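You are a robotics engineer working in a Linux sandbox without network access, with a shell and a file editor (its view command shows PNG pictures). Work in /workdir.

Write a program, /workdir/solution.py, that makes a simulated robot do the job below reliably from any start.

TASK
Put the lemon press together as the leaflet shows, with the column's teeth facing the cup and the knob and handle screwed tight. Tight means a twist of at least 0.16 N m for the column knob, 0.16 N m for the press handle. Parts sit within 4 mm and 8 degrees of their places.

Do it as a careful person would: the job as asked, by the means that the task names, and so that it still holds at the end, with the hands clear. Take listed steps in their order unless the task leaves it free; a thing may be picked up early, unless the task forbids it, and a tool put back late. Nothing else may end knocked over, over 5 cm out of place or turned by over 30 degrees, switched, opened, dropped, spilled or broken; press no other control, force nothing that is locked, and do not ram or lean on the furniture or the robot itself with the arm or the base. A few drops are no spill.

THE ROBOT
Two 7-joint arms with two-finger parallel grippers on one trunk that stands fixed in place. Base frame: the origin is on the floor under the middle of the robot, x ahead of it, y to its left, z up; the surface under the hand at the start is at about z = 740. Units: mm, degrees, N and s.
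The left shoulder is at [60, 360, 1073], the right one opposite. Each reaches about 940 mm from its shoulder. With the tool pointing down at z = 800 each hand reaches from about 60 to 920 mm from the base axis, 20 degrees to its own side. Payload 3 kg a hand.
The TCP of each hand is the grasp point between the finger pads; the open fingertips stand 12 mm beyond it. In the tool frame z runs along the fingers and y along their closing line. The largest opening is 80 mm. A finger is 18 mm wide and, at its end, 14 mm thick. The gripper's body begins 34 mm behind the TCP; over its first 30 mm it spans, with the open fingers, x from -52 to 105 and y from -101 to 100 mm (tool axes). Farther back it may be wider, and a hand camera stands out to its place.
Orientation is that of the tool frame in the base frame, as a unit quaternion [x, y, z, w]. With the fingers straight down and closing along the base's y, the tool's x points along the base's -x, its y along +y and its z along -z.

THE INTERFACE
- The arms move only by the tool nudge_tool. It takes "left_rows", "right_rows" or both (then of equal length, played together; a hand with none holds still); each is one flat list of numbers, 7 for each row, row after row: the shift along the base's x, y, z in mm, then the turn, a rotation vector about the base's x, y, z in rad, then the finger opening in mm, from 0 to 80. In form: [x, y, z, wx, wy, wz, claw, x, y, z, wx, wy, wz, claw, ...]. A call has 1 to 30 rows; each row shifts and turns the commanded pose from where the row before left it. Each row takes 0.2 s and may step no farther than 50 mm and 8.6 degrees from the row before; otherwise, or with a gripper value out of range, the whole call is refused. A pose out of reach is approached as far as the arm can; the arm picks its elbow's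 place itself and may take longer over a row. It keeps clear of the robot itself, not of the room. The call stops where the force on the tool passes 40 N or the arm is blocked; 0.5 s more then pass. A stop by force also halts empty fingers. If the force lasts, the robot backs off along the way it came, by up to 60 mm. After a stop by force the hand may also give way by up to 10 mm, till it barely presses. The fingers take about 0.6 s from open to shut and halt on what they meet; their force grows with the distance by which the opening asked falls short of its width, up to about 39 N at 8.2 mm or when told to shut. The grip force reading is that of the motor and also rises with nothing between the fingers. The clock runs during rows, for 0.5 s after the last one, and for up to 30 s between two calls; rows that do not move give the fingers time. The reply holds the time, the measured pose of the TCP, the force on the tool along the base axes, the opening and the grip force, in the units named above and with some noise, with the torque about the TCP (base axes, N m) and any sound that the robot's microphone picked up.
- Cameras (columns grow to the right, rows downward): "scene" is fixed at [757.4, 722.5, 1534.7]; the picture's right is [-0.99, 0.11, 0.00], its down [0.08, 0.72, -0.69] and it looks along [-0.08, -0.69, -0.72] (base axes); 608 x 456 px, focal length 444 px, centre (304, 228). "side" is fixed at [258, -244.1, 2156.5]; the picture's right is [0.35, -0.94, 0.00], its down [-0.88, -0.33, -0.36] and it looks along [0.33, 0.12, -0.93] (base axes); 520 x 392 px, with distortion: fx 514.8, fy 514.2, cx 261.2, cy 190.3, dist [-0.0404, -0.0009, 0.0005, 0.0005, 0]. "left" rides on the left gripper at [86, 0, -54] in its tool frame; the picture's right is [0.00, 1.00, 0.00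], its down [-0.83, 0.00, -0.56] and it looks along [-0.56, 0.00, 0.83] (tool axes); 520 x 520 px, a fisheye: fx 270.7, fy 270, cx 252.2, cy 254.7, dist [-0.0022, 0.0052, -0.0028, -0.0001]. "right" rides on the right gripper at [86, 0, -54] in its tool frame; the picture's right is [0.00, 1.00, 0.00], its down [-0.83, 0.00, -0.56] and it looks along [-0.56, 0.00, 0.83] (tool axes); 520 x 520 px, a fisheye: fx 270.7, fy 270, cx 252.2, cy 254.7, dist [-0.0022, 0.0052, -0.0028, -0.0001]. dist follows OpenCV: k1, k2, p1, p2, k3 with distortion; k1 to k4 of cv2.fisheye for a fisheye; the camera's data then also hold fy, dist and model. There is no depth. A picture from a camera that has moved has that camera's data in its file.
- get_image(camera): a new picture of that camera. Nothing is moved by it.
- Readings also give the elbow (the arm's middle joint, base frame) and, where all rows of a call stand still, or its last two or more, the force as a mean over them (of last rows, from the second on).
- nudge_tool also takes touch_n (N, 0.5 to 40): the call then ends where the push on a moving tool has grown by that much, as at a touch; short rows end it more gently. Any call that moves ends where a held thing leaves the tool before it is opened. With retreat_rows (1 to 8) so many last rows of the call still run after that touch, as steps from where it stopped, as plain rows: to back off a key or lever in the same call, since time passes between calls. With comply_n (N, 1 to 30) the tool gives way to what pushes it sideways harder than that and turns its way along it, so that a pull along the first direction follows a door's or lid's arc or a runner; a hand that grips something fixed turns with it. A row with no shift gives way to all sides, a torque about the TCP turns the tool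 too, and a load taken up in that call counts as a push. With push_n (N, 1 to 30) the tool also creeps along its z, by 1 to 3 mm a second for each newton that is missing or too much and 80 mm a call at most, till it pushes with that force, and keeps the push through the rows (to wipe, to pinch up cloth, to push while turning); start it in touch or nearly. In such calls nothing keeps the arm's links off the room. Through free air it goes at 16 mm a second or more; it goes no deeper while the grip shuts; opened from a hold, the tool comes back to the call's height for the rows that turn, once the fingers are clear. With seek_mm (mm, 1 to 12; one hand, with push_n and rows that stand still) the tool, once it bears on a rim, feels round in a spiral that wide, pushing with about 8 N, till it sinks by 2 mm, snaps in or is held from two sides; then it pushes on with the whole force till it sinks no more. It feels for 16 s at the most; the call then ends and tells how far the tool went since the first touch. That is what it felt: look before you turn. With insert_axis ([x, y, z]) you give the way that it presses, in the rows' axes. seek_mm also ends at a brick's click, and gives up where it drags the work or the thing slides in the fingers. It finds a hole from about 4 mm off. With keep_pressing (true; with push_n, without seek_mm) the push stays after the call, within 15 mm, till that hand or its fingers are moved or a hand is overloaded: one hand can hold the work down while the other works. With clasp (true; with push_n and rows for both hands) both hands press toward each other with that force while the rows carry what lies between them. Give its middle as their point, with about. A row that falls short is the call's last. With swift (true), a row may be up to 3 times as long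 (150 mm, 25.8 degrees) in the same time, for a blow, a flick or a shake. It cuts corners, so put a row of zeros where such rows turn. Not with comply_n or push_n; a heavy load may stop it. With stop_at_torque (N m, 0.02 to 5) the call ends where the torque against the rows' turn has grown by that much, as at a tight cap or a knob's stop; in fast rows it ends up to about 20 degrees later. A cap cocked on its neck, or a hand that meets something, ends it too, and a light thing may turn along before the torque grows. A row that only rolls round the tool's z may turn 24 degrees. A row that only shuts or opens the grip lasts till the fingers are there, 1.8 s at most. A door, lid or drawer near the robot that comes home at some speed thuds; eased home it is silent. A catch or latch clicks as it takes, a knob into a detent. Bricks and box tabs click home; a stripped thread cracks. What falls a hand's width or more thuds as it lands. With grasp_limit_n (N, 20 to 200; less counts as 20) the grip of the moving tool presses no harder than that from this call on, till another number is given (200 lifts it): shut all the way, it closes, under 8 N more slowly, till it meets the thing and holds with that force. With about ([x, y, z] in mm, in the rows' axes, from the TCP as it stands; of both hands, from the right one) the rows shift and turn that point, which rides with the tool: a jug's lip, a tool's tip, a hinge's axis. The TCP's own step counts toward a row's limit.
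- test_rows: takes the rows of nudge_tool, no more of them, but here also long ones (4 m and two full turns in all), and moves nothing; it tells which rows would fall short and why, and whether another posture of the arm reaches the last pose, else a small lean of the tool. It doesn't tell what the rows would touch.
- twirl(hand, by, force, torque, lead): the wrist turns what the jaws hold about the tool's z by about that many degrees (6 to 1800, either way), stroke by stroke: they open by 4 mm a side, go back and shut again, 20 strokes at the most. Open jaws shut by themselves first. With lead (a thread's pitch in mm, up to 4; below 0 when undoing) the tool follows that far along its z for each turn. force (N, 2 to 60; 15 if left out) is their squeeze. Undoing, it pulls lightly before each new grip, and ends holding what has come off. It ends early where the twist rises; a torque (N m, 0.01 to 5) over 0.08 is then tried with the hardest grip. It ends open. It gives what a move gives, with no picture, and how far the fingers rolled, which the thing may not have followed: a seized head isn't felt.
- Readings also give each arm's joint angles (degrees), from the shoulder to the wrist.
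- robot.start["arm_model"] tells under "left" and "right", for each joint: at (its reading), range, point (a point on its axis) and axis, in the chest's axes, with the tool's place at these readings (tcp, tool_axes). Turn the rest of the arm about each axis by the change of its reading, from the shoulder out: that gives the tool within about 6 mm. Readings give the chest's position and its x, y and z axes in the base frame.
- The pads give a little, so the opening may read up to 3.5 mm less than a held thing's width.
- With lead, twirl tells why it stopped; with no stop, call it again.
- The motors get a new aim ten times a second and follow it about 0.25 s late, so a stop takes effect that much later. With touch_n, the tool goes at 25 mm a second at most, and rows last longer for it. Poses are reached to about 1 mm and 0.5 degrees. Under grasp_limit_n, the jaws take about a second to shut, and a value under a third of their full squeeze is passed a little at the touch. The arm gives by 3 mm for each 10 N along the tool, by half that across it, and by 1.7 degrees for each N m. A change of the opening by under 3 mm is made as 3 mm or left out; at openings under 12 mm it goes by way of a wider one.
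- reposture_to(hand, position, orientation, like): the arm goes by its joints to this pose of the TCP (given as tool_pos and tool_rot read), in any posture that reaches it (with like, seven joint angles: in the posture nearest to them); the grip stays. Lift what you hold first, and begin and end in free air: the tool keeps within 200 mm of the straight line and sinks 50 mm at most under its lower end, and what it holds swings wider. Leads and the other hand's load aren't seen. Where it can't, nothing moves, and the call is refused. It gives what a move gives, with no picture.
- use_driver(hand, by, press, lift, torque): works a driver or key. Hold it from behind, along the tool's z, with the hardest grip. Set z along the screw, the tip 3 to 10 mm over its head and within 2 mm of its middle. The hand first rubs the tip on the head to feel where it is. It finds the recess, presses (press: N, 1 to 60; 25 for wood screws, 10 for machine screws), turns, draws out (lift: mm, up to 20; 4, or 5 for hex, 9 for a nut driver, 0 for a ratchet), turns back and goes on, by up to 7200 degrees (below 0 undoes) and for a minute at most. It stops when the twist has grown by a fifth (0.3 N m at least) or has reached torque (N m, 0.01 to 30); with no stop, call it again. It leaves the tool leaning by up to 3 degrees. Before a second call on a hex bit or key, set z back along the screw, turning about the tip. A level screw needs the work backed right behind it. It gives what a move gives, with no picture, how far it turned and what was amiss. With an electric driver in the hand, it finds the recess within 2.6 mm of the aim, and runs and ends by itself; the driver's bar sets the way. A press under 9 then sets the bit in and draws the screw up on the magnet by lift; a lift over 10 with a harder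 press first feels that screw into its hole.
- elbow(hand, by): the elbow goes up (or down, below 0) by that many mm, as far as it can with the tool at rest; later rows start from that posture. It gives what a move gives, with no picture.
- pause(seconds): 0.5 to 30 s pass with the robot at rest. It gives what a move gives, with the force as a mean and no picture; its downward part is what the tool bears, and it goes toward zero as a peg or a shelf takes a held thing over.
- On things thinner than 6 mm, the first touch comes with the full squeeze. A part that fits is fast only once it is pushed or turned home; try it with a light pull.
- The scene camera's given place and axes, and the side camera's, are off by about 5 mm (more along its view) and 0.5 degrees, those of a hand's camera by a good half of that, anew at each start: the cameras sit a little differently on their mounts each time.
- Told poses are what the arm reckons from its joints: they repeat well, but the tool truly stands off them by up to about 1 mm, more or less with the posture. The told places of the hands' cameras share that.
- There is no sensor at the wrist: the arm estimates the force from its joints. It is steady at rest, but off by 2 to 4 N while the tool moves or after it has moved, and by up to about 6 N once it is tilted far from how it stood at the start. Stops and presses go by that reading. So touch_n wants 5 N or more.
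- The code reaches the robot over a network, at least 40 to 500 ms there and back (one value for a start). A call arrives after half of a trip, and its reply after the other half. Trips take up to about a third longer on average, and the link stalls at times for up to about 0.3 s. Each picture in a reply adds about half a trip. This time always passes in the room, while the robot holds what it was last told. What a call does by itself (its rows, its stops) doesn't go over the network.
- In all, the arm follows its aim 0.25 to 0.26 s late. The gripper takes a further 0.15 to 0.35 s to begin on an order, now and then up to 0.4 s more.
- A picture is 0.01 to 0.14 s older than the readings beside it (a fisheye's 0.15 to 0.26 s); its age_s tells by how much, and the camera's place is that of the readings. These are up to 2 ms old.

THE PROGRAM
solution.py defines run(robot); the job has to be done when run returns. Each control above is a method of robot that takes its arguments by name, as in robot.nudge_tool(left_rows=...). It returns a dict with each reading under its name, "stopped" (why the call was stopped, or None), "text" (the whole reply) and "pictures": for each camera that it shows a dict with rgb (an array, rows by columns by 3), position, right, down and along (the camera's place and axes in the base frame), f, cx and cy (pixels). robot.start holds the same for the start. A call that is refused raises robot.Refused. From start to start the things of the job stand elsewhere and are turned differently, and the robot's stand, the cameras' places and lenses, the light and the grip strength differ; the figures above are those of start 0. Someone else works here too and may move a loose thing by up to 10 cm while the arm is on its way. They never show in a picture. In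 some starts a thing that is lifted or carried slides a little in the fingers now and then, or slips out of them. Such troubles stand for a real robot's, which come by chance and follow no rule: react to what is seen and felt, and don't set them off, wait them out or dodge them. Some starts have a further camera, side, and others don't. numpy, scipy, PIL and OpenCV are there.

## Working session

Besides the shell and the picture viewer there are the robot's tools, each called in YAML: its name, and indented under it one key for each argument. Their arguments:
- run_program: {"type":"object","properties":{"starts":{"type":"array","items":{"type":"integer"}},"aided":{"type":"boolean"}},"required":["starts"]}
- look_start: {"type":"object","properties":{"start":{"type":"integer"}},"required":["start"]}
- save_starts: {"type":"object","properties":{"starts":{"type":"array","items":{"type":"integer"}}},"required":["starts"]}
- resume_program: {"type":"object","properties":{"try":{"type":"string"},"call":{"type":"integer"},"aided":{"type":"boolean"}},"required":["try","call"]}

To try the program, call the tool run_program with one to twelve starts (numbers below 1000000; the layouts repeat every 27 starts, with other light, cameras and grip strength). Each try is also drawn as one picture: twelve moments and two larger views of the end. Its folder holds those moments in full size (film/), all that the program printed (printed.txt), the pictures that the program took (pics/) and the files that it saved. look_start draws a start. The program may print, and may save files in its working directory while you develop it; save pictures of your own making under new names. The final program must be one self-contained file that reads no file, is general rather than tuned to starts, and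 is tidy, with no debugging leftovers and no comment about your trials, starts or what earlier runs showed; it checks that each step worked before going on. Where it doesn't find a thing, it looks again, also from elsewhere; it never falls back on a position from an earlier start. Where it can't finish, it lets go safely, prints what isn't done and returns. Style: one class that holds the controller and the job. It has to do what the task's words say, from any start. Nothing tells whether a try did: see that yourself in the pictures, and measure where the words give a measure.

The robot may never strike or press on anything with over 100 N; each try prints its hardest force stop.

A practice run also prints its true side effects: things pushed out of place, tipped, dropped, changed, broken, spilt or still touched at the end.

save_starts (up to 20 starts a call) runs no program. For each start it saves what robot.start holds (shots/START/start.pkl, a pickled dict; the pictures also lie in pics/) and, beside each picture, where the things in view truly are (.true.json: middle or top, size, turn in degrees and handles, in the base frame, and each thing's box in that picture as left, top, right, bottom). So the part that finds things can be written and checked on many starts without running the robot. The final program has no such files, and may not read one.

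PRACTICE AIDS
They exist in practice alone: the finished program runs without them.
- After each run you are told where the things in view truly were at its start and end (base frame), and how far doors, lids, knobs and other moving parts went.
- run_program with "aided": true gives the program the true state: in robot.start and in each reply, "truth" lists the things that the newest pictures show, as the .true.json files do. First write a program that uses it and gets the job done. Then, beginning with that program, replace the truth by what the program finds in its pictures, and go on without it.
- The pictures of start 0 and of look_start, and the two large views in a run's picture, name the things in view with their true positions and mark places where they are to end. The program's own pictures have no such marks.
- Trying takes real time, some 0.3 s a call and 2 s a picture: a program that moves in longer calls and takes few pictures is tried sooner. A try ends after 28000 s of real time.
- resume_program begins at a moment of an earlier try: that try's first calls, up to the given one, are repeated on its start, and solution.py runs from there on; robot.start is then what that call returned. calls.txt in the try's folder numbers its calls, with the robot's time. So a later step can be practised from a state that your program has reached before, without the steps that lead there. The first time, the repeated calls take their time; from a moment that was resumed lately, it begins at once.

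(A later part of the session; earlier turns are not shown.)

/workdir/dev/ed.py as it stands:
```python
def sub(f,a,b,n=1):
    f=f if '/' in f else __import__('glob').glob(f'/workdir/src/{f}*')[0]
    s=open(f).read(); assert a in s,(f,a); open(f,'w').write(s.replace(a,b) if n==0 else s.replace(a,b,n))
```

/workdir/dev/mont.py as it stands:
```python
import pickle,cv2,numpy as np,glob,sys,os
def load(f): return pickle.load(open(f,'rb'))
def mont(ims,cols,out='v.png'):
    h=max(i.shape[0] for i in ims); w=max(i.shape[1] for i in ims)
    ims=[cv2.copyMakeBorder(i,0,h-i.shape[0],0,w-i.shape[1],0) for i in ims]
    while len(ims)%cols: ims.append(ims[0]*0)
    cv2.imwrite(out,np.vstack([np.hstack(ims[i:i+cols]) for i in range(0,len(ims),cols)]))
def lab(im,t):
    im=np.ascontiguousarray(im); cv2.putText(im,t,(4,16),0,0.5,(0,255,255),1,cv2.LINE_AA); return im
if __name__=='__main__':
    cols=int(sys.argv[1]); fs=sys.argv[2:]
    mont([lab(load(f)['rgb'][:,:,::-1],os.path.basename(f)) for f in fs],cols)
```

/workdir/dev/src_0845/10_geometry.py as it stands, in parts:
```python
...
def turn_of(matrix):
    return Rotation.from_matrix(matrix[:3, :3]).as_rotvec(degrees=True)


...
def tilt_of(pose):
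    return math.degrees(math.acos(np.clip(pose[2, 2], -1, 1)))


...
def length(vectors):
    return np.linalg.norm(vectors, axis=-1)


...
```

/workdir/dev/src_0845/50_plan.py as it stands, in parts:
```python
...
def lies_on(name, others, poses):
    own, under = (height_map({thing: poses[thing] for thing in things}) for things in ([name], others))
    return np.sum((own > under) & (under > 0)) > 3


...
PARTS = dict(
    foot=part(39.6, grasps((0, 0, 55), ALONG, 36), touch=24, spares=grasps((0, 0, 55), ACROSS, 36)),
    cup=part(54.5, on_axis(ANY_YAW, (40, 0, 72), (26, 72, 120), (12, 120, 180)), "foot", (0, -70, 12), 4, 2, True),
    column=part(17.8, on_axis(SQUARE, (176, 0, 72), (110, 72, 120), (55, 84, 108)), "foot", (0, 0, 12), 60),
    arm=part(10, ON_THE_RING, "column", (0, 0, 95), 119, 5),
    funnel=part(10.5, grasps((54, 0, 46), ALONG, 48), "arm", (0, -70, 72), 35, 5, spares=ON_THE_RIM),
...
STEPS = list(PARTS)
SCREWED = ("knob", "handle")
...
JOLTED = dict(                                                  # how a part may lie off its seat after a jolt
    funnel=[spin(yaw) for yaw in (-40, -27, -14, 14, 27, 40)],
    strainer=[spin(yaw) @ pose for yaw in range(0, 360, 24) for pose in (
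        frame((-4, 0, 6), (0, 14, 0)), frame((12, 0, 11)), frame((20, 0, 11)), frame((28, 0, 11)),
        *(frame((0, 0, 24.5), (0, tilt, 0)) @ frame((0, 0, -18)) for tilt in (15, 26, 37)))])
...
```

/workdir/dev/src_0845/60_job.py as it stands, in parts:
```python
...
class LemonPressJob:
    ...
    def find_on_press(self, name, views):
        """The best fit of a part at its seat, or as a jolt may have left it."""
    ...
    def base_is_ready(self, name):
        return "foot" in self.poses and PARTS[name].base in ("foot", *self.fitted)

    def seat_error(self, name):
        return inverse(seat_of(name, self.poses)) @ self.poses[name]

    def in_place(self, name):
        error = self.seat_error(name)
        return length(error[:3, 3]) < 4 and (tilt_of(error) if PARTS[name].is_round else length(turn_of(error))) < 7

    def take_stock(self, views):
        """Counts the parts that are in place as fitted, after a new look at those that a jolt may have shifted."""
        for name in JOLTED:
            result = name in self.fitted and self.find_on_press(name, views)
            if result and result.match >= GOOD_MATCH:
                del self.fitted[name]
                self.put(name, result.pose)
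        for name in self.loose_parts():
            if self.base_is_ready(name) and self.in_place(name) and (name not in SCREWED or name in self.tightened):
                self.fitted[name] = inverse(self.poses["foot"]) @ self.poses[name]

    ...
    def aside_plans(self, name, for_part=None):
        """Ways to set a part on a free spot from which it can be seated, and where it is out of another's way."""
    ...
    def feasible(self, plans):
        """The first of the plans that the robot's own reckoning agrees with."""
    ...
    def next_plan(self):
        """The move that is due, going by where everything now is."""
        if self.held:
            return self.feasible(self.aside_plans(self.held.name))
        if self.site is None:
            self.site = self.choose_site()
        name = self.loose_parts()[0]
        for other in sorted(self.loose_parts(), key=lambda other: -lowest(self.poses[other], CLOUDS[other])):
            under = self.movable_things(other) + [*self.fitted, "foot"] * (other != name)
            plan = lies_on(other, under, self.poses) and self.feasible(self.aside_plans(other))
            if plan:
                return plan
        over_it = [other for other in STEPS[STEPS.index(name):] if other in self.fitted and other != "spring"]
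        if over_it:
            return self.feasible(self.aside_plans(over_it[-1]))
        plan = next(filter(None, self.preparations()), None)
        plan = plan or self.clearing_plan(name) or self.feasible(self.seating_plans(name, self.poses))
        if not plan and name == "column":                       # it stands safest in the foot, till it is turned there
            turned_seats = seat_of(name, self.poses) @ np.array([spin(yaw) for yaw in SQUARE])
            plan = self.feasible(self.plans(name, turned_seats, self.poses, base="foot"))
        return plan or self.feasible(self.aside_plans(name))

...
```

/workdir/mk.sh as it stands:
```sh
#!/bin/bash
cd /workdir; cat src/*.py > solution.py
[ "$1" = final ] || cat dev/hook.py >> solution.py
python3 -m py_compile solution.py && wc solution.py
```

```bash
cd /workdir && cat src/30_vision.py src/25_consts.py && cat src/20_shapes.py | cut -c1-170
```

```text
# ---------------------------------------------------------------- fitting a shape to pictures

def to_pixels(view, points):
    """Where points of the base frame appear in a fisheye view."""
    local = (points - view.eye[:3, 3]) @ view.eye[:3, :3]
    off_axis = np.hypot(local[..., 0], local[..., 1]) + 1e-9
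    angle = np.arctan2(off_axis, local[..., 2])
    scale = angle * np.polyval([*view.dist[::-1], 1], angle ** 2) / off_axis
    return local[..., :2] * scale[..., None] * view.focal + view.centre


def in_picture(view, pixels, margin=4):
    inside = np.all((pixels > margin) & (pixels < np.array(view.rgb.shape[1::-1]) - 1 - margin), -1)
    return inside & (length(pixels - view.centre) < IMAGE_CIRCLE - margin)


def sample(image, pixels):
    pixels = pixels.astype(np.float32)
    return cv2.remap(image, pixels[..., 0], pixels[..., 1], cv2.INTER_LINEAR, borderMode=cv2.BORDER_REPLICATE)


def hidden(eye, points, faces):
    """Which points lie behind any of the triangles."""
    rays = (points - eye).astype(np.float32)
    a, b, c = (faces - eye).astype(np.float32).transpose(1, 0, 2)
    volume = np.sum(a * np.cross(c, b), 1)
    a, b, c, volume = (array[volume > 0] for array in (a, b, c, volume))
    u, v, w = (rays @ np.cross(p, q).T for p, q in ((b, a), (c, b), (a, c)))
    return np.any((u >= 0) & (v >= 0) & (w >= 0) & (u + v + w > volume), 1)


def visible_edges(shape, view, blockers):
    """Evenly spread points on the outline and the creases of a placed shape, with their normals in the picture."""
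    eye = view.eye[:3, 3]
    start, end, first, second = shape.edges.transpose(1, 0, 2)
    facing = [np.sum(normal * (eye - start), 1) > 0 for normal in (first, second)]
    outline = facing[0] != facing[1]
    chosen = np.flatnonzero(outline | (facing[0] & (np.sum(first * second, 1) < CREASE)))
    run = np.r_[0, np.cumsum(length(to_pixels(view, end[chosen]) - to_pixels(view, start[chosen])))]
    spacing = max(3.0, run[-1] / 500)
    marks = np.arange(spacing / 2, run[-1], spacing)
    slot = np.searchsorted(run, marks) - 1
    index, share = chosen[slot], (marks - run[slot]) / np.diff(run)[slot]
    points = start[index] + share[:, None] * (end - start)[index]
    outward = unit(first + second)[index]
    pixels = to_pixels(view, points)
    seen = in_picture(view, pixels)
    seen[seen] = ~hidden(eye, (points + 0.4 * outward)[seen], np.concatenate([shape.faces, *blockers]))
    along = unit(to_pixels(view, points + 0.1 * unit(end - start)[index]) - pixels)
    normals = np.c_[-along[:, 1], along[:, 0]]
    normals *= np.where(np.sum(normals * (to_pixels(view, points + 0.1 * outward) - pixels), 1) < 0, -1, 1)[:, None]
    tones = np.where(outline[index], shape.edge_tones[index], -1)
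    return Record(points=points[seen], pixels=pixels[seen], normals=normals[seen], tones=tones[seen],
                  index=index[seen], share=share[seen], whole=len(points))


def orangeness(colour):
    return (colour[..., 0] - colour[..., 1]) / (colour[..., 0] + 20)


def edge_strength(view, edges, reach):
    """How much the picture looks like the wanted edge, in half pixels across each edge point."""
    steps = np.arange(-2 * reach - 2, 2 * reach + 3) / 2
    across = edges.pixels[:, None] + steps[:, None] * edges.normals[:, None]
    along = (edges.normals @ [[0, 1], [-1, 0]])[:, None]
    colour = sum(sample(view.rgb, across + side * along) for side in (-1.2, 0, 1.2)) / 3
    rise = (colour[:, 4:] - colour[:, :-4]) + (colour[:, 3:-1] - colour[:, 1:-3])
    strength = length(rise) / (colour.mean((1, 2))[:, None] + 25)
    dark, orange = edges.tones == DARK, edges.tones == ORANGE
    strength[dark] *= np.where(rise[dark].sum(-1) > 0, 1, 0.3)
    strength[orange] *= np.where(orangeness(colour[orange, :-4]) > ORANGENESS, 1, 0.3)
    return strength


def saturated(strength):
    return strength ** 2 / (strength ** 2 + CLEAR_EDGE ** 2)


def nearest_edge(strength):
    """For each row, the offset (pixels) of the best peak near the middle, and how clear it is."""
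    before, peak, after = strength[:, :-2], strength[:, 1:-1], strength[:, 2:]
    offsets = (np.arange(peak.shape[1]) - peak.shape[1] // 2) / 2
    merit = ((peak >= before) & (peak > after)) * np.sqrt(peak) * np.exp(-(offsets / 2.5) ** 2)
    best = np.arange(len(peak)), merit.argmax(1)
    finer = (before - after)[best] / np.minimum((before - 2 * peak + after)[best], -1e-6) / 4
    found = merit[best] > 0
    return (offsets[best[1]] + finer) * found, saturated(peak[best]) * found


def edge_slopes(view, edges, axes):
    """Pixels that each edge point moves across itself for a mm or a degree along or about the axes."""
    arms = edges.points - axes[:3, 3]
    motions = [np.broadcast_to(axis, arms.shape) for axis in axes[:3, :3].T]
    motions += [np.radians(np.cross(axis, arms)) for axis in axes[:3, :3].T]
    moved = to_pixels(view, edges.points + 0.05 * np.array(motions))
    return np.sum((moved - edges.pixels) * edges.normals, -1).T / 0.05


def search_step(slopes, strength, reach):
    """The step, in spreads of the prior, that lays most edge points on edges; tried on a lattice."""
    _, sizes, directions = np.linalg.svd(slopes / math.sqrt(len(slopes)), full_matrices=False)
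    spans = np.minimum(2.5 * sizes, reach)
    pitch = 0.8
    while np.prod(2 * (spans // pitch) + 1) > 6000:
        pitch *= 1.1
    ticks = [np.arange(-(span // pitch), span // pitch + 1) * pitch / (size + 1e-9) for span, size in zip(spans, sizes)]
    steps = np.array(list(itertools.product(*ticks))) @ directions
    merit = np.sqrt(saturated(strength)).astype(np.float32)
    merit = cv2.GaussianBlur(merit, (0, 1), pitch) - cv2.GaussianBlur(merit, (0, 1), 8 + 2 * pitch)
    merit[:, [0, -1]] = 0
    some = np.arange(0, len(slopes), 1 + len(slopes) // 500)
    slots = np.clip(np.rint(2 * (steps @ slopes[some].T + reach)), 0, 4 * reach).astype(np.int32)
    return steps[np.argmax(merit[some, slots].mean(1) - 0.004 * np.sum(steps ** 2, 1))]


def fit(sights, axes, spread, reach):
    """Finds the motion that lays a shape's edges on those of the pictures.

    Each sight is a view, the shape as it is expected, and the triangles that may hide it. The spread tells
    how far the shape may be off: mm along the axes and degrees about them. Edges are sought within reach pixels.
    """
    spread, state = np.array(spread, float), np.zeros(6)
    result = Record(motion=np.eye(4), match=0.0, seen=0.0)
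    for span in [reach] * (reach > 4) + [max(4, reach // 2)] * (reach > 12) + [4] * 4:
        slopes, strength, whole = [], [], 0
        for view, shape, blockers in sights:
            edges = visible_edges(placed(shape, result.motion), view, blockers)
            whole += edges.whole
            if len(edges.points):
                slopes.append(edge_slopes(view, edges, axes) * spread)
                strength.append(edge_strength(view, edges, span))
        if sum(map(len, slopes)) < 15:
            return Record(motion=np.eye(4), match=0.0, seen=0.0)
        slopes, strength = np.concatenate(slopes), np.concatenate(strength)
        if span > 4:
            state = state + search_step(slopes, strength, span)
        else:
            offsets, clearness = nearest_edge(strength)
            step = np.zeros(6)
            for scale in (1.5, 1.0, 0.7, 0.6):
                agree = clearness / (1 + ((offsets - slopes @ step) / scale) ** 2) ** 2
                weighted = slopes.T * agree / 1.2 ** 2
                step = np.linalg.solve(weighted @ slopes + np.eye(6), weighted @ offsets - state)
            state = state + step
            result.match = np.mean(np.sqrt(clearness) * np.exp(-(offsets - slopes @ step) ** 2 / 1.5))
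            result.seen = len(slopes) / whole
        result.motion = axes @ frame(*(state * spread).reshape(2, 3)) @ inverse(axes)
    return result


def worth(result):
    """A fit's match, with a discount if little of the shape is in sight: a few points may match by chance."""
    return result.match * ramp(result.seen, 0.05, 0.45)


def light_on(view, points, blockers):
    """The logarithm of the brightness at these points; NaN where the view does not show them."""
    pixels = to_pixels(view, points)
    seen = in_picture(view, pixels) & ~hidden(view.eye[:3, 3], points, np.concatenate(blockers))
    return np.where(seen, np.log(sample(view.rgb, pixels[None])[0].mean(-1) + 20), np.nan)


def teeth(view, column, blockers):
    """How clearly the column's side to -y shows teeth: over 1 if it does, NaN if the view cannot tell."""
    heights = np.arange(108, 168, 0.5)
    points = apply(column, np.c_[0 * heights, 0 * heights - 9.5, heights])
    ends = to_pixels(view, points[[0, -1]])
    if dot(unit(view.eye[:3, 3] - points[0]), -column[:3, 1]) < 0.35 or length(ends[1] - ends[0]) < 44:
        return np.nan
    light, window = light_on(view, points, blockers), np.hanning(len(points))
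    ripple = (light - light @ window / window.sum()) * window
    return abs(np.mean(ripple * np.exp(2j * np.pi * heights / TOOTH_PITCH))) / 0.01


def mouth(view, cup, blockers):
    """The same for the cup's top: its mouth shows streaks of light, whereas its bottom is plain."""
    points = apply(cup, np.array([(x, y, 52.5) for x in range(-14, 15, 4) for y in range(-14, 15, 4)]))
    if dot(unit(view.eye[:3, 3] - points[0]), cup[:3, 2]) < 0.15:
        return np.nan
    return light_on(view, points, blockers).std() / 0.05


def bore(view, knob, blockers):
    """The same for the knob's underside, which has a black hole in its middle."""
    cross = (1, 0), (0, 1), (-1, 0), (0, -1)
    points = apply(knob, np.array([(radius * x, radius * y, -0.5) for radius in (1.5, 8) for x, y in cross]))
    if dot(unit(view.eye[:3, 3] - points[0]), -knob[:3, 2]) < 0.3:
        return np.nan
    light = light_on(view, points, blockers)
    return (light[4:].min() - light[:4].min()) / 0.2
IMAGE_CIRCLE = 290
CREASE = math.cos(math.radians(50))
CLEAR_EDGE = 0.18
ORANGENESS = 0.25
TOOTH_PITCH = 6.0


def cloud(shape, pitch):
    """Points all over a shape, about a pitch apart, and their tones."""
    a, b, c = shape.faces.transpose(1, 0, 2)
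    areas = length(np.cross(b - a, c - a))
    random = np.random.default_rng(0)
    index = random.choice(len(areas), int(3 * areas.sum() / pitch ** 2), p=areas / areas.sum())
    points = np.einsum("ni,nij->nj", random.dirichlet([1, 1, 1], len(index)), shape.faces[index])
    _, kept = np.unique(np.floor(points / pitch), axis=0, return_index=True)
    return points[kept], shape.face_tones[index][kept]


def both_fingers(finger, gap):
    one = placed(finger, frame((0, gap / 2, 0)))
    return joined(one, placed(one, np.diag([1.0, -1.0, 1.0, 1.0])))


def sleeve(half, bottom, top):
    profile = [(half, bottom), (half, top - 1), (half - 1, top), (10.6, top), (9.4, top - 1), (9.4, bottom)]
    return squared(ORANGE, profile, corners=1.2)


def rod(tone, radius, bottom, top, at=(0, 0), sides=24):
    return turned(tone, [(0, bottom), (radius, bottom), (radius, top), (0, top)], at, sides)


TAB = box(DARK, 40, 63.7, -6.8, 6.8, 38.4, 48)                  # the funnel's
DOME = turned(STEEL, [(0, 2), (19.4, 2), (19.9, 12), (17.3, 21), (10, 29), (0, 36)])    # the strainer's

# Each part of the press stands on z = 0, turned as it is in the finished press: the cup to -y, the handle to +x.
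SHAPES = dict(
    foot=joined(
        squared(ORANGE, [(0, 0), (59.5, 0), (59.5, 10), (57.5, 12), (0, 12)], (0, -45), 25, (18.8, 18.8, 42.6, 42.6)),
        sleeve(19.8, 12, 72),
        turned(ORANGE, [(32.8, 12), (32.8, 15.5), (28.4, 15.5), (28.4, 12)], (0, -70))),
    cup=turned(STEEL, [(0, 0), (26.8, 0), (27.6, 52), (27.4, 52), (26.4, 2), (0, 2)]),
    column=joined(box(STEEL, -8.8, 8.8, -8.8, 8.8, 0, 190), box(DARK, -13.8, 13.8, -13.8, 13.8, 76.5, 83),
                  rod(STEEL, 3.7, 189, 202, sides=16)),
    arm=joined(sleeve(17.8, 0, 26), box(ORANGE, -11.8, 11.8, -28, -16, 0, 11.2),
               turned(ORANGE, [(46, 0), (46, 11.7), (35.9, 11.7), (35.9, 0)], (0, -70))),
    funnel=joined(
        turned(STEEL, [(0, 0), (13.8, 0), (13.8, 3.3), (35, 23), (35, 35.2), (41, 35.2), (41, 48.8), (40.4, 48.8),
                       (40.4, 38), (33.4, 38), (33.4, 23), (10, 4), (0, 4)]), TAB),
    strainer=turned(STEEL, [(0, 0), (37.2, 0), (37.2, 2), (19.4, 2), (19.9, 12), (17.3, 21), (10, 29), (0, 36)]),
    spring=turned(DARK, [(17.6, 1.5), (17.6, 33.7), (14.8, 33.7), (14.8, 1.5)]),
    head=joined(
        sleeve(18.6, 0, 33.8),
        squared(ORANGE, [(0, 23.8), (8.8, 23.8), (8.8, 34.3), (7.3, 35.8), (0, 35.8)], (0, -49.7), 23, 2),
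        turned(STEEL, [(0, 0), (34.3, 0), (32.7, 9), (27.5, 18), (18.4, 25), (0, 28)], (0, -70)),
        placed(rod(ORANGE, 15, 17, 52.1), frame((0, 0, 16.8), (0, 90, 0))),
        rod(STEEL, 10, 28, 35, (41, 0), 16), rod(STEEL, 3.6, 34, 47, (41, 0), 16)),
    knob=turned(DARK, [(0, 0), (14.9, 0), (14.9, 15.8), (10.5, 20), (0, 20)]),
    handle=joined(
        turned(STEEL, [(0, 0), (9.5, 0), (9.5, 13.9), (4.9, 20.6), (4.9, 65), (0, 65)], sides=24),
        turned(DARK, [(0, 62.6), (9.1, 62.6), (12.8, 66.8), (12.8, 111.2), (9.6, 115), (0, 115)])),
    block=box(WOOD, -75, 75, -40, 40, 0, 36),
    leaflet=placed(prism(PAPER, [(-94.4, 0), (96, 0), (80.7, 264.6)], -215, 215), frame(turn=[120 / math.sqrt(3)] * 3)))
PLAIN = dict(cup=rod(STEEL, 27.6, 0, 52), spring=rod(DARK, 17.6, 0, 34), foot=SHAPES["foot"])    # to seek by colour
CLOUDS = {name: cloud(shape, 3)[0] for name, shape in SHAPES.items()}
IN_BLOCK = dict(column=standing(-35, 0, 6, 90), handle=standing(40, 0, 36))

# The hand, in the tool frame.
FINGER = joined(box(DARK, -9, 9, 0, 14.5, -10, 12), box(PAPER, -10.5, 10.5, 8, 21, -20, -8),
                box(PAPER, -10.5, 10.5, 14, 27, -36, -18))
PALM = box(PAPER, -21, 21, -102, 102, -60, -34)
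HAND = joined(PALM, box(PAPER, -32, 32, -104, 104, -115, -60), box(PAPER, -53, -20, -16, 16, -90, -34),
              box(DARK, 70, 106, -15, 15, -82, -40), box(DARK, 25, 80, -15, 15, -100, -55),
              box(PAPER, -45, 45, -88, 88, -200, -110))
FINGER_LINES = wire(
    [(8.68, 1.5, 8.95), (8.68, 14.4, 8.95), (8.68, 14.4, -5.5)], [(8.68, 9.39, 8.95), (8.68, 9.39, -6)],
    [(7, 7.99, -6.58), (-8.09, 7.99, -6.58), (-8.09, 1, -6.58)], [(9.75, 8.84, -9), (9.75, 17.15, -22)],
    [(9.75, 15.78, -8), (9.75, 25.52, -23), (9.75, 25.5, -33)], [(-9.75, 9.04, -8), (-9.75, 13.78, -17)])
CAMERA_MOUNT = np.array([[0, -0.827, -0.5622, 86.5], [1, 0, 0, 0], [0, -0.5622, 0.827, -54.6], [0, 0, 0, 1]])
```

```bash
cd /workdir && cat src/50_plan.py; cat dev/t77.py dev/t16.py dev/rp.py dev/hook.py
```

```text
# ---------------------------------------------------------------- reach and room

SHOULDERS = dict(left=np.array([60, 360, 1073]), right=np.array([60, -360, 1073]))
SIDE = dict(left=1, right=-1)
UPPER_ARM, FOREARM, ELBOW_WIDTH = 327, 393, 85
STRETCHED = 27                                                  # the elbow's reading at full reach
MARGINS = ((20, 12, 0.7), (12, 6, 2.0), (4, -2, np.inf))      # sideways, upward, and the cost of coming nearer
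HAND_POINTS = cloud(HAND, 14)[0]
HAND_CORNERS = np.array([(106, 0, -40), (106, 0, -82), (-53, 0, -34), (0, 102, -34), (0, -102, -34)])
FINGERTIPS = np.array([(x, y, 12) for x in (-9, 9) for y in (-30, 30)])
BOWL = cloud(turned(PAPER, [(0, -60), (34, -50), (53, -28), (60, 0), (0, 0)], sides=12), 22)[0]


def posture(hand, tools):
    """The arm with its elbow up: the wrist's centre, its span from the shoulder, its bend, and its roll off centre."""
    axis = tools[..., :3, 2]
    flange = tools[..., :3, 3] - 207 * axis
    back = SHOULDERS[hand] - flange
    back = unit(back - axis * dot(back, axis)[..., None])
    wrist = flange + 88 * back
    span, line = length(SHOULDERS[hand] - wrist), unit(SHOULDERS[hand] - wrist)
    cosine = np.minimum((span ** 2 + FOREARM ** 2 - UPPER_ARM ** 2) / (2 * span * FOREARM), 1)[..., None]
    forearm = cosine * line + np.sqrt(1 - cosine ** 2) * unit([0, 0, 1] - line * line[..., 2:])
    bend = np.degrees(np.arctan2(dot(forearm, back), -dot(forearm, axis)))
    roll = np.degrees(np.arctan2(dot(back, tools[..., :3, 1]), dot(back, tools[..., :3, 0])))
    return Record(wrist=wrist, span=span, forearm=forearm, inward=SIDE[hand] * np.cross(back, axis), bend=bend,
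                  roll=wrapped(roll + 45 * SIDE[hand]))


def strain(hand, tools):
    """A cost that grows as the arm nears the end of its reach, of its wrist's bend or of its roll."""
    arm = posture(hand, tools)
    shares = np.array([ramp(arm.span, 665, 716), ramp(arm.bend, 20, -12), ramp(abs(arm.roll), 100, 152)])
    return np.where(shares.max(0) < 1, np.tensordot([3, 2, 2], shares ** 2, 1), np.inf)


def alike(poses, other):
    """1 for the poses that are turned as the other is, down to 0 for those 45 degrees off."""
    return ramp(np.sum(poses[..., :3, :3] * other[:3, :3], (-2, -1)), 2.4, 3)


def lowest(poses, points):
    return (poses[..., 2, :3] @ points.T).min(-1) + poses[..., 2, 3]


def reach_cost(hand, tools, rise):
    """The cost of coming down to these poses from a little higher up."""
    cost = (strain(hand, tools) + strain(hand, shifted(tools, z=rise))) * 0.7 + lean_of(tools) / 40
    return np.where(lowest(tools, HAND_CORNERS) > TABLE + 2, cost, np.inf)


def forearm_points(hand, tools):
    """The underside of the wrist and the forearm, with the elbow up. They bulge towards the robot's middle."""
    arm = posture(hand, tools)
    return np.concatenate([(arm.wrist + along * arm.forearm + aside * arm.inward)[..., None, :] + BOWL
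                           for along, aside in ((0, 0), (0, 72), (80, 70), (160, 45), (240, 0))], -2)


def body_points(hand, tools, gap):
    """Points on the fingers, on the hand and on the forearm."""
    return apply(tools, cloud(both_fingers(FINGER, gap), 6)[0]), apply(tools, HAND_POINTS), forearm_points(hand, tools)


def height_map(poses):
    heights = np.zeros(GRID.shape[:2], np.float32)
    for name, pose in poses.items():
        points = apply(pose, CLOUDS[name])
        np.maximum.at(heights, cells_of(points), points[:, 2].astype(np.float32))
    return heights


def widened(heights, margin):
    return cv2.dilate(heights, cv2.getStructuringElement(cv2.MORPH_ELLIPSE, (2 * round(margin / CELL) + 1,) * 2))


def covered(poses, margin):
    """The cells that these things cover, or come within a margin of."""
    return widened(height_map(poses), margin) > 0


def lies_on(name, others, poses):
    own, under = (height_map({thing: poses[thing] for thing in things}) for things in ([name], others))
    return np.sum((own > under) & (under > 0)) > 3


def crowding(groups, heights):
    """A cost for each pose that grows as its groups of points come near the things of a height map."""
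    cost = 0.0
    limits = [np.maximum(widened(heights, sideways) + upward, TABLE + 1) for sideways, upward, _ in MARGINS]
    for points in groups:
        cells = cells_of(points)
        for limit, (*_, price) in zip(limits, MARGINS):
            cost = cost + np.where(np.any(points[..., 2] < limit[cells], -1), price, 0)
    return cost


def room_about(points, taken):
    """For each group of points, how far it keeps from the cells that are taken."""
    return cv2.distanceTransform((~taken).astype(np.uint8), cv2.DIST_L2, 5)[cells_of(points)].min(-1) * CELL


def lattice(xs, ys, yaws):
    return np.array([standing(x, y, TABLE, yaw) for x in xs for y in ys for yaw in yaws])


def between(hand, start, goal, step, turn_step=7.0):
    """Evenly spaced poses from start to goal, turning the way round that the wrist allows."""
    roll = posture(hand, goal).roll - posture(hand, start).roll
    yaw = roll + wrapped(yaw_of(goal @ inverse(start)) - roll)
    rest = turn_of(inverse(frame(turn=(0, 0, yaw)) @ start) @ goal)
    shift = (goal - start)[:3, 3]
    count = max(1, math.ceil(length(shift) / step), math.ceil((abs(yaw) + length(rest)) / turn_step))
    shares = np.linspace(0, 1, count + 1)
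    way = np.array([frame(turn=(0, 0, share * yaw)) @ start @ frame(turn=share * rest) for share in shares])
    way[:, :3, 3] = start[:3, 3] + shares[:, None] * shift
    return way


def rows_along(way, gap):
    steps = [[*(b - a)[:3, 3], *np.radians(turn_of(b @ inverse(a))), gap] for a, b in zip(way, way[1:])]
    return [float(number) for step in steps for number in step]


# ---------------------------------------------------------------- the parts, in the leaflet's order

def grasps(point, yaws, most, least=0):
    """Tool poses in a part's frame: at this point, with these yaws, leaning so far about the fingers' closing line."""
    return np.array([standing(*point, yaw) @ DOWN @ frame(turn=(0, lean, 0))
                     for yaw in yaws for lean in range(-most, most + 1, 12) if abs(lean) >= least])


def on_axis(yaws, *spans):
    """The same at several heights, each with its span of leans. Those of 72 degrees and more suit a lying part."""
    return np.concatenate([grasps((0, 0, height), yaws, most, least) for height, least, most in spans])


def part(width, holds, base=None, seat=(0, 0, 0), entry=0, slack=3, is_round=False, let_go=0, touch=7, spares=()):
    """How a part is handled.

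    It is gripped across its width, in a spare hold only at need, and lowered onto its base. The seat is its place in
    the foot's frame. Entry and let_go are heights over the seat: where it meets its base, and where the hand is done
    lowering it, within slack.
    """
    return Record(width=width, opening=min(80, width + 22), holds=np.array([*holds, *spares]), base=base, entry=entry,
                  prices=np.repeat([0, 5], [len(holds), len(spares)]), seat=frame(seat), slack=slack, touch=touch,
                  is_round=is_round, let_go=let_go)


ANY_YAW, SQUARE, ALONG, ACROSS = range(0, 360, 15), range(0, 360, 90), (0, 180), (90, 270)
ON_THE_RING = np.concatenate([standing(0, -70, 0, yaw) @ grasps((41, 0, 14), ACROSS, 24)
                              for yaw in range(-210, 31, 15)])
ON_THE_RIM = np.concatenate([spin(yaw) @ grasps((37, 0, 42), ACROSS, 48) for yaw in range(45, 316, 9)])
ON_THE_KNOB = np.concatenate([on_axis(ANY_YAW, (16, 0, 60), (9, 72, 120)),
                              grasps((0, 0, 8), ANY_YAW, 0) @ frame(turn=(0, 152, 0)) @ frame((0, 0, -7))])
PARTS = dict(
    foot=part(39.6, grasps((0, 0, 55), ALONG, 36), touch=24, spares=grasps((0, 0, 55), ACROSS, 36)),
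    cup=part(54.5, on_axis(ANY_YAW, (40, 0, 72), (26, 72, 120), (12, 120, 180)), "foot", (0, -70, 12), 4, 2, True),
    column=part(17.8, on_axis(SQUARE, (176, 0, 72), (110, 72, 120), (55, 84, 108)), "foot", (0, 0, 12), 60),
    arm=part(10, ON_THE_RING, "column", (0, 0, 95), 119, 5),
    funnel=part(10.5, grasps((54, 0, 46), ALONG, 48), "arm", (0, -70, 72), 35, 5, spares=ON_THE_RIM),
    strainer=part(36, grasps((0, 0, 24), ANY_YAW, 48), "funnel", (0, -70, 110), 12, 5, True),
    spring=part(35, on_axis(ANY_YAW, (33, 0, 72), (18, 84, 120)), "column", (0, 0, 122), 92, 8, True, 19),
    head=part(17.8, grasps((0, -36, 37), ACROSS, 48), "column", (0, 0, 157), 57, 6),
    knob=part(29.5, ON_THE_KNOB, "column", (0, 0, 202), 12, 2, True, 8),
    handle=part(25.2, on_axis(ANY_YAW, (100, 0, 72), (80, 72, 120)), "head", (41, 0, 192), 12, 2.5, True, 5.5))
STEPS = list(PARTS)
SCREWED = ("knob", "handle")
PLASTIC = ("foot", "arm", "head")
SELF_RIGHTING = ("cup", "spring", "knob")                       # squat enough to stand up when let go aslant
DETOUR = {**dict.fromkeys(PARTS, 12.0), "column": 25.0}         # the cost of setting a part down on the way
HARD, TOO_HARD = 7.0, 13.0                                      # costs of a grasp
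FOOTPRINT = cloud(box(ORANGE, -60, 60, -130, 40, 0, 1), 14)[0]
LEDGES = dict(foot=14, block=36)                                # the heights at which a part may land on these
JOLTED = dict(                                                  # how a part may lie off its seat after a jolt
    funnel=[spin(yaw) for yaw in (-40, -27, -14, 14, 27, 40)],
    strainer=[spin(yaw) @ pose for yaw in range(0, 360, 24) for pose in (
        frame((-4, 0, 6), (0, 14, 0)), frame((12, 0, 11)), frame((20, 0, 11)), frame((28, 0, 11)),
        *(frame((0, 0, 24.5), (0, tilt, 0)) @ frame((0, 0, -18)) for tilt in (15, 26, 37)))])


def spins(name, pitch):
    """The turns about its own axis that leave a part as it is."""
    return np.array([spin(yaw) for yaw in range(0, 360 if PARTS[name].is_round else 1, pitch)])


def grounded(name, pose):
    """A part that is turned like this pose, on z = 0 and with its middle over the origin."""
    points = apply(pose, CLOUDS[name])
    return shifted(pose, *-points[:, :2].mean(0), -points[:, 2].min())


def rests(name):
    """The ways in which a part may rest: upright, or on any side of its hull that is under its middle."""
    middle = CLOUDS[name].mean(0)
    planes = ConvexHull(SHAPES[name].faces.reshape(-1, 3)).equations
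    downs, heights = planes[:, :3], -planes @ [*middle, 1]
    overhang = ((middle + downs * heights[:, None]) @ downs.T + planes[:, 3]).max(1)
    found = [np.array([0, 0, -1.0])]
    for down in downs[[index for index in np.argsort(heights) if overhang[index] < 0.3]]:
        down = np.array([length(down[:2]), 0, down[2]]) if PARTS[name].is_round else down
        if max(dot(down, other) for other in found) < 0.9:
            found.append(down)
    turns = [Rotation.align_vectors([[0, 0, -1]], [down])[0] for down in found[1:]]
    return [np.eye(4)] + [grounded(name, frame(turn=turn.as_rotvec(degrees=True))) for turn in turns]


def propped_rests(name):
    """The ways in which it may rest on something low: wholly, or with one side."""
    tilts = [frame(turn=(0, tilt, 0)) for tilt in (-20, 20)]
    tilts += [] if PARTS[name].is_round else [frame(turn=(tilt, 0, 0)) for tilt in (-20, 20)]
    return [pose for rest in rests(name)
            for pose in (shifted(rest, z=6), *(grounded(name, tilt @ rest) for tilt in tilts))]


def stances(name, pose):
    """The ways in which a part may be set down: upright and, if it has fallen over, also part of the way up."""
    tilt = tilt_of(pose)
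    if tilt < 45:
        return np.eye(4)[None]
    if tilt > 170 and name in SELF_RIGHTING:                    # on its head, it can be tipped to any side
        return np.array([grounded(name, frame(turn=(0, left, 0)) @ turn)
                         for left in (105, 90) for turn in spins(name, 30)])
    lying = spin(-math.degrees(math.atan2(pose[1, 2], pose[0, 2]))) @ pose
    tilts = (105, 90, 28) if name in SELF_RIGHTING else (90,) if name in IN_BLOCK else (tilt,)
    return np.array([np.eye(4)] + [grounded(name, frame(turn=(0, left - tilt, 0)) @ lying) for left in tilts])


def seat_of(name, poses):
    """Where a part belongs, going by the pose of its base."""
    spec = PARTS[name]
    return poses[spec.base] @ inverse(PARTS[spec.base].seat) @ spec.seat


def without(poses, *names):
    return {name: pose for name, pose in poses.items() if name not in names}


def cheapest(plans, at_most):
    return min([at_most] + [plan.cost for plan in plans[:1]])
from t16 import *
run='053_start154'
V=views(run,[109,107,124,103,131,137]); J=JOB2(RV(run,131)); p=J.poses['cup']
ims=[overlay(v,[(placed(SHAPES['cup'],p if i<5 else v.tool@inverse(RV(run,137).tool)@shifted(p,z=22)),J.blockers(v,'cup'))],400,25) for i,v in enumerate(V)]
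mont(ims,3,'/workdir/v.png')
flip=frame((0,0,52),(180,0,0))
for VV in (V[:4],V[4:5]):
    for q in (p,p@flip):
        r=J.measure('cup',q,VV,ON_TABLE,6); print(r.match,r.seen)
from rp import *
import sys
def views(run,ids): return [RV(run,n) for n in ids]
def JOB2(v):
    J=JOB(v); d=v.state; J.tries=d['tries']; J.tightened=d['tightened']; J.gaps=d['gaps']; J.failures=[Record(name='',hand='')]; J.reaches=lambda *a:True; return J
def desc(pl): return pl and f"{pl.name} {pl.hand} cost {pl.cost:.1f} pick lean{lean_of(pl.pick):.0f} put lean{lean_of(pl.goal@pl.hold):.0f} goal {pl.goal[:3,3].round()} t{tilt_of(pl.goal):.0f} base {pl.base}"
if __name__=='__main__':
    run,name=sys.argv[1:3]; V=views(run,list(map(int,sys.argv[3:]))); J=JOB2(V[-1]); J.poses.pop(name,None)
    vol=tone_volume(V[:8]),tone_volume(V[:8],J.table); om=J.measure; log=[]; J.measure=lambda *a:(log.append(om(*a)),log[-1])[1]
    t0=time.time(); J.search(name,vol,V); print(f'{time.time()-t0:.0f}s',V[-1].truth[NAMES[name]])
    for r in sorted(log,key=lambda r:-r.match)[:6]: print(f'{r.match:.2f}',apply(r.pose,CLOUDS[name]).mean(0).round(),r.pose[:3,2].round(2))
    if name in J.poses:
        mont([overlay(v,[(placed(SHAPES[name],J.poses[name]),J.blockers(v,name))],350) for v in nearest(V,J.poses[name])],4,'/workdir/v.png')
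        t0=time.time(); print(desc(J.next_plan()),f'{time.time()-t0:.0f}s')
from eng import *
import time
np.set_printoptions(suppress=True,precision=2,linewidth=200)
def rd(run): return sorted(glob.glob(f'/workdir/runs/*{run}'))[-1]
def RV(run,n):
    d=load(f'{rd(run)}/v{n:04d}.pkl'); v=Record(**d['view']); v.rgb=v.rgb.astype(np.float32); v.id=f'{run[-7:]},{n}'; v.state=d; v.truth=d['truth']; return v
def JOB(v):
    J=LemonPressJob(Record(start={})); d=v.state; J.poses=dict(d['poses']); J.held=d['held']; J.mounts=d['mounts']; J.riders=d['riders']; J.fitted=J.riders['foot']; J.table=d['table']; J.site=d['site']; return J
def show(v,name,pose=None,S=500,pad=15):
    J=JOB(v)
    if pose is None: pose=v.tool@J.held.pose if J.held and J.held.name==name else J.poses[name]
    return overlay(v,[(placed(SHAPES[name],pose),J.blockers(v,name))],S,pad)
if __name__=='__main__':
    ims=[]
    for a in sys.argv[2:]:
        run,n,name=a.split(','); v=RV(run,int(n))
        ims.append(lab(cv2.resize(v.rgb[:,:,::-1].astype(np.uint8),(500,500)),v.id) if name=='raw' else show(v,name))
    mont(ims,int(sys.argv[1]),'/workdir/v.png')


# ================= DEV HOOK
import pickle as _pk, time as _time, traceback as _tb, copy as _copy
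_NAMES=dict(foot='press foot',cup='juice cup',column='toothed column',arm='ring arm',funnel='juice funnel',strainer='strainer cone',spring='return spring',head='press head',knob='column knob',handle='press handle',block='drying block',leaflet='press leaflet')
_OFF={'foot':(0,45),'arm':(0,49),'funnel':(-11.5,0),'head':(-10.5,43.5)}
_S=Record(f=None,depth=0,n=0,truth={},job=None,short=[])
def _log(t):
    if _S.f is None: _S.f=open('log.txt','w')
    _S.f.write(f"{_S.n:4d} {_S.job.readings['clock']:6.1f} "+'  '*_S.depth+t+'\n'); _S.f.flush()
def _p(p): return f"({p[0,3]:.1f},{p[1,3]:.1f},{p[2,3]:.1f} y{yaw_of(p):.1f} t{tilt_of(p):.1f})"
def _tp(p):
    q=p@inverse(DOWN); return f"({p[0,3]:.1f},{p[1,3]:.1f},{p[2,3]:.1f} y{yaw_of(q):.1f} t{tilt_of(q):.1f})"
def _a(a):
    if isinstance(a,np.ndarray): return (_p(a) if a[2,2]>0 else _tp(a)) if a.shape==(4,4) else 'arr'
    if isinstance(a,Record):
        if hasattr(a,'hold'): return f"<{a.name} {a.hand} cost {a.cost:.1f} goal{_p(a.goal)} hold{_tp(a.hold)}>"
        if hasattr(a,'rgb'): return f'v{a.id}'
        if hasattr(a,'match'): return f"m{a.match:.2f} s{a.seen:.2f}"+(_p(a.pose) if hasattr(a,'pose') else '')
        return 'rec'
    if isinstance(a,(list,tuple)): return '['+' '.join(_a(x) for x in a[:8])+']'
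    if isinstance(a,dict): return 'dict'
    if isinstance(a,float): return f'{a:.2f}'
    return str(a)
def _err(n,p):
    t=_S.truth.get(_NAMES[n])
    if not t: return ''
    tp=standing(*t['centre'][:2],t['foot_top_z'][0],t['yaw'])@frame((*_OFF.get(n,(0,0)),0))
    c=CLOUDS[n]; mid=apply(p,((c.min(0)+c.max(0))/2)[None])[0]; w=apply(p,c)
    e=mid-t['centre']
    return f" ERR({e[0]:.1f},{e[1]:.1f},{w[:,2].min()-t['foot_top_z'][0]:.1f} y{wrapped(yaw_of(p)-t['yaw']):.0f}) truetilt {t['tilt']} z{t['foot_top_z'][0]}"
def _wrap(name,quiet=False):
    if not hasattr(LemonPressJob,name): return
    f=getattr(LemonPressJob,name)
    def g(self,*a,**k):
        head=name+' '+' '.join(_a(x) for x in a)+' '.join(f' {x}={_a(y)}' for x,y in k.items())
        if not quiet: _log('> '+head)
        _S.depth+=1; t0=_time.process_time()
        try: r=f(self,*a,**k)
        except (InterruptedError,RuntimeError) as e:
            if not hasattr(e,'logged'): e.logged=1; _log(f'!! {e}'); _S.short.append(f'!!@{_S.n}')
            raise
        finally: _S.depth-=1
        extra=''
        if name in('locate','search') and a[0] in self.poses: extra=_p(self.poses[a[0]])+_err(a[0],self.poses[a[0]])
        if name=='locate_held' and self.held:
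            p=self.tool(self.held.hand)@self.held.pose; extra=f"inhand {self.held.pose[:3,3].round(1)} world"+_p(p)+_err(self.held.name,p)
        if name=='take_stock': extra=' '.join(self.fitted)
        if name=='next_plan' and r and not r.base: _S.short.append(f"aside:{r.name}")
        dt=_time.process_time()-t0
        _log(('' if quiet else '< ')+(head if quiet else name)+' = '+_a(r)+' '+extra+(f' cpu{dt:.0f}' if dt>3 else ''))
        return r
    setattr(LemonPressJob,name,g)
for _n in 'survey carry_out grasp lift lower screw_down unscrew let_go park watch take_stock'.split(): _wrap(_n)
for _n in 'locate locate_held search choose_site next_plan feasible hindrances find_on_press find_in_block'.split(): _wrap(_n,True)
_roll=LemonPressJob.roll
def _r(self,hand,axis,angle,*a):
    r=_roll(self,hand,axis,angle,*a); t=_S.truth.get(_NAMES[self.held.name])
    if angle==-2 and t: _log(f"stroke true {t['centre']} y{t['yaw']} t{t['tilt']}")
    return r
LemonPressJob.roll=_r
_fit=fit
def fit(sights,axes,spread,reach):
    r=_fit(sights,axes,spread,reach)
    if not _S.mute: m=inverse(axes)@r.motion@axes; _log(f"  fit m{r.match:.2f} s{r.seen:.2f} d{m[:3,3].round(1)} r{turn_of(m).round(1)}")
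    return r
_S.mute=False
def _muted(name):
    f=getattr(LemonPressJob,name)
    def g(self,*a,**k):
        was=_S.mute; _S.mute=True
        try: return f(self,*a,**k)
        finally: _S.mute=was
    setattr(LemonPressJob,name,g)
_muted('search'); _muted('by_its_tab'); _muted('find_on_press')
_S.was=None
def _jolt():
    J=_S.job
    if 'strainer' not in J.fitted or _NAMES['strainer'] not in _S.truth: _S.was=None; return
    f,t=_S.truth[_NAMES['funnel']],_S.truth[_NAMES['strainer']]; now=np.array([f['yaw'],t['yaw'],t['tilt']])
    if _S.was is not None and abs(wrapped(now-_S.was)).max()>4: m=f'JOLT@{_S.n}{wrapped(now-_S.was)}'; _S.short.append(m); _log(m)
    _S.was=now
class _Robot:
    def __init__(s,robot): s.r=robot; s.start=robot.start; s.Refused=robot.Refused
    def __getattr__(s,control):
        def g(**k):
            L=getattr(s.r,control)(**k); _S.n+=1
            for t in L.get('truth') or []: _S.truth[t['name']]=t
            _jolt()
            if control not in('get_image','test_rows'): _S.job.readings.update(L); _logcall(_S.job,control,k,L['stopped'],L)
            return L
        return g
def _logcall(self,control,k,r,L):
    if control!='get_image':
        h='left' if 'left_rows' in k or k.get('hand')=='left' else 'right' if 'right_rows' in k or k.get('hand')=='right' else (self.held.hand if self.held else 'left')
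        o={x:y for x,y in k.items() if not x.endswith('_rows') and x!='hand'}
        sound=' '.join(l for l in L['text'].split('\n') if 'sound' in l or 'hear' in l)
        _log(f". {control[:5]} {h[0]} {_tp(self.tool(h))} g{L[h+'_finger_gap']}/{L[h+'_grip_force']:.0f} F{L[h+'_wrist_force']} T{L[h+'_torque']} E{[int(x) for x in L[h+'_elbow'][1:]]} Q{[int(x) for x in L[h+'_joint angles'][:6]]} q7={L[h+'_joint angles'][6]} {o or ''} {'STOP '+r if r else ''} {sound}"+(' TXT '+L['text'].split('\n')[0] if control=='twirl' else ''))
        if r and 'as much as was asked' not in r and 'left the tool' not in r and control!='twirl': _S.short.append(f'STOP@{_S.n}:'+r.split('): ')[-1][:26])
_look=LemonPressJob.look
def _l(self,hand):
    v=_look(self,hand); v.id=_S.n
    _pk.dump(dict(view={**vars(v),'rgb':v.rgb.astype(np.uint8)},poses=self.poses,held=self.held,mounts=self.mounts,riders=self.riders,truth=dict(_S.truth),table=self.table,site=self.site,tries=self.tries,tightened=self.tightened,gaps=self.gaps),open(f'v{v.id:04d}.pkl','wb'))
    return v
LemonPressJob.look=_l
def run(robot):
    J=_S.job=LemonPressJob(_Robot(robot)); t0=_time.time()
    if 'PREP' in globals(): PREP(J)
    try: J.run()
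    except Exception: print(_tb.format_exc()[-900:])
    bad=_S.short
    print(f"calls {_S.n} wall {_time.time()-t0:.0f}s",' | '.join(bad)[:700])
```

```bash
cd /workdir && cat dev/ed.py && cd dev && python3 - <<'E'
from ed import *
sub('60','''    def in_place(self, name):
        error = self.seat_error(name)
        return length(error[:3, 3]) < 4 and (tilt_of(error) if PARTS[name].is_round else length(turn_of(error))) < 7
''','''    def in_place(self, name, leeway):
        error = self.seat_error(name)
        askew = tilt_of(error) if PARTS[name].is_round else length(turn_of(error))
        return length(error[:3, 3]) < leeway and askew < 7 and (name not in SCREWED or name in self.tightened)
''')
sub('60','''        for name in JOLTED:
            result = name in self.fitted and self.find_on_press(name, views)
''','''        leeways = dict.fromkeys(self.fitted, 7)                 # by now these are half hidden, and seen less exactly
        for name in JOLTED:
            result = name in self.fitted and self.find_on_press(name, views)
''')
sub('60','''            if self.base_is_ready(name) and self.in_place(name) and (name not in SCREWED or name in self.tightened):
''','''            if self.base_is_ready(name) and self.in_place(name, leeways.get(name, 4)):
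''')
sub('60','''            plan = lies_on(other, under, self.poses) and self.feasible(self.aside_plans(other))
''','''            plan = lies_on(other, under, self.poses) and not self.over(other) and self.feasible(self.aside_plans(other))
''')
sub('60','''        over_it = [other for other in STEPS[STEPS.index(name):] if other in self.fitted and other != "spring"]
        if over_it:
            return self.feasible(self.aside_plans(over_it[-1]))
''','''        if self.over(name):
            return self.feasible(self.aside_plans(self.over(name)[-1]))
''')
sub('60','''    def seat_error(self, name):
''','''    def over(self, name):
        """The fitted parts that bar the way to a part's seat."""
        return [other for other in STEPS[STEPS.index(name):] if other in self.fitted and other != "spring"]

    def seat_error(self, name):
''')
sub('50','"column", (0, 0, 202), 12, 2, True, 8)','"column", (0, 0, 202), 12, 2.6, True, 8)')
E
cd /workdir; grep -n "in_place" src/*; ./mk.sh; ls runs | wc -l; grep -l "search cup" runs/*/log.txt | head -50
```

```text
def sub(f,a,b,n=1):
    f=f if '/' in f else __import__('glob').glob(f'/workdir/src/{f}*')[0]
    s=open(f).read(); assert a in s,(f,a); open(f,'w').write(s.replace(a,b) if n==0 else s.replace(a,b,n))
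src/60_job.py:419:    def in_place(self, name, leeway):
src/60_job.py:433:            if self.base_is_ready(name) and self.in_place(name, leeways.get(name, 4)):
 1703 10825 91521 solution.py
206
runs/019_start27/log.txt
runs/019_start28/log.txt
runs/019_start30/log.txt
runs/019_start31/log.txt
runs/020_start27/log.txt
runs/020_start28/log.txt
runs/020_start30/log.txt
runs/020_start31/log.txt
runs/021_start29/log.txt
runs/021_start32/log.txt
runs/021_start33/log.txt
runs/021_start35/log.txt
runs/021_start36/log.txt
runs/021_start37/log.txt
runs/021_start38/log.txt
runs/021_start39/log.txt
runs/021_start40/log.txt
runs/021_start41/log.txt
runs/021_start42/log.txt
runs/021_start43/log.txt
runs/031_start27/log.txt
runs/031_start31/log.txt
runs/031_start36/log.txt
runs/031_start38/log.txt
runs/036_start27/log.txt
runs/036_start31/log.txt
runs/036_start36/log.txt
runs/036_start38/log.txt
runs/038_start27/log.txt
runs/038_start31/log.txt
runs/038_start34/log.txt
runs/038_start36/log.txt
runs/039_start44/log.txt
runs/039_start45/log.txt
runs/039_start46/log.txt
runs/039_start47/log.txt
runs/039_start48/log.txt
runs/039_start49/log.txt
runs/039_start50/log.txt
runs/039_start51/log.txt
runs/040_start52/log.txt
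runs/040_start53/log.txt
runs/040_start54/log.txt
runs/040_start55/log.txt
runs/040_start56/log.txt
runs/040_start57/log.txt
runs/040_start58/log.txt
runs/040_start59/log.txt
runs/041_start60/log.txt
runs/041_start61/log.txt
```

```bash
cd /workdir && grep -h -c "" /dev/null; for f in runs/*/log.txt; do n=$(grep -E "(search|locate) cup.*truetilt (8[0-9]|9[0-9]|1[0-9][0-9])" $f | wc -l); [ $n -gt 0 ] && echo $f $n; done; cat dev/eng.py | head -60
```

```text
0
runs/021_start38/log.txt 11
runs/040_start55/log.txt 3
runs/049_start101/log.txt 3
runs/049_start98/log.txt 3
runs/050_start116/log.txt 3
runs/051_start126/log.txt 4
runs/053_start154/log.txt 4
import sys,re,glob,pickle,os
sys.path.insert(0,'/workdir/dev'); sys.path.insert(0,'/workdir')
from mont import *
for f in ('10_geometry','20_shapes','25_consts','30_vision','40_search','50_plan','60_job'): exec(compile(open(f'/workdir/src/{f}.py').read(),f,'exec'))
def parse(path='/workdir/dev/shapes_src.txt'):
    out={}
    for m in re.finditer(r'^(\w+) = (.*?)(?=^\w+ = |\Z)',open(path).read(),re.S|re.M):
        names={}; vals=[]; labs=[]
        def sub(k):
            t=k.group(1)
            if t in names: return f'P[{names[t]}]'
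            n,_,v=t.rpartition('='); vals.append(float(v)); labs.append(n)
            if n: names[n]=len(vals)-1
            return f'P[{len(vals)-1}]'
        out[m.group(1)]=Record(code=re.sub(r'\{([^}]*)\}',sub,m.group(2)).strip(),vals=np.array(vals),labs=labs,text=m.group(2))
    return out
def build(s,P=None): return eval(s.code,globals(),{'P':s.vals if P is None else P})
def retext(s):
    it=iter(s.vals); seen=set()
    def sub(k):
        t=k.group(1)
        if t in seen: return k.group(0)
        n,_,v=t.rpartition('='); seen.add(n); return '{'+(n+'=' if n else '')+f'{next(it):.2f}'+'}'
    return re.sub(r'\{([^}]*)\}',sub,s.text)
MOUNT=frame((86.5,0,-54.6)); MOUNT[:3,:3]=np.array([[0,1,0],[-.827,0,-.5622],[-.5622,0,.827]]).T
def mkview(p):
    told=np.eye(4); told[:3,:3]=np.array([p['right'],p['down'],p['along']]).T; told[:3,3]=p['position']
    tool=np.eye(4); tool[:3,3],tool[:3,:3]=p['tool']
    return Record(rgb=p['rgb'].astype(np.float32),eye=tool@MOUNT,told=told,tool=tool,gap=p['gap'],hand=p['cam'],focal=np.array([p['f'],p['fy']]),centre=np.array([p['cx'],p['cy']]),dist=list(p['dist']),truth={t['name']:t for t in p.get('truth') or []})
def LV(run,n): v=mkview(load(glob.glob(f'/workdir/runs/{run}*/{n:03d}_*.pkl')[0])); v.id=f'{run},{n}'; return v
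NAMES=dict(foot='press foot',cup='juice cup',column='toothed column',arm='ring arm',funnel='juice funnel',strainer='strainer cone',spring='return spring',head='press head',knob='column knob',handle='press handle',block='drying block',leaflet='press leaflet')
OFF={'foot':(0,45),'arm':(0,49),'funnel':(-11.5,0),'head':(-10.5,43.5)}
def tpose(n,t): return standing(*t['centre'][:2],t['foot_top_z'][0],t['yaw'])@frame((*OFF.get(n,(0,0)),0))
def hand_faces(v):
    g=v.gap/2
    s=joined(box(0,-11,11,g-1,g+16,-12,13.5),box(0,-11,11,-g-16,-g+1,-12,13.5),box(0,-12,12,g+5,g+28,-40,-8),box(0,-12,12,-g-28,-g-5,-40,-8),box(0,-30,23,-104,104,-50,-35))
    return apply(v.tool,s.faces)
def overlay(v,items,S=600,pad=15):
    pts=[]
    for shape,bl in items:
        e=visible_edges(shape,v,bl)
        if len(e.points): o,c=nearest_edge(edge_strength(v,e,4)); pts.append(np.c_[e.pixels,o,c])
    pts=np.concatenate(pts) if pts else np.array([[0,0,9,0],[520,520,9,0.]])
    lo,hi=pts[:,:2].min(0)-pad,pts[:,:2].max(0)+pad; k=S/max(hi-lo); c=(lo+hi)/2
    M=np.array([[k,0,S/2-k*c[0]],[0,k,S/2-k*c[1]]])
    im=cv2.warpAffine(np.ascontiguousarray(v.rgb[:,:,::-1]).astype(np.uint8),M,(S,S),flags=cv2.INTER_CUBIC)
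    for x,y,o,cl in pts:
        col=(255,255,0) if cl<.15 else (0,255,0) if abs(o)<.8 else (255,0,255)
        cv2.circle(im,tuple(np.rint((M@[x,y,1])*16).astype(int)),20,col,-1,cv2.LINE_AA,4)
    return lab(im,getattr(v,'id',''))
```

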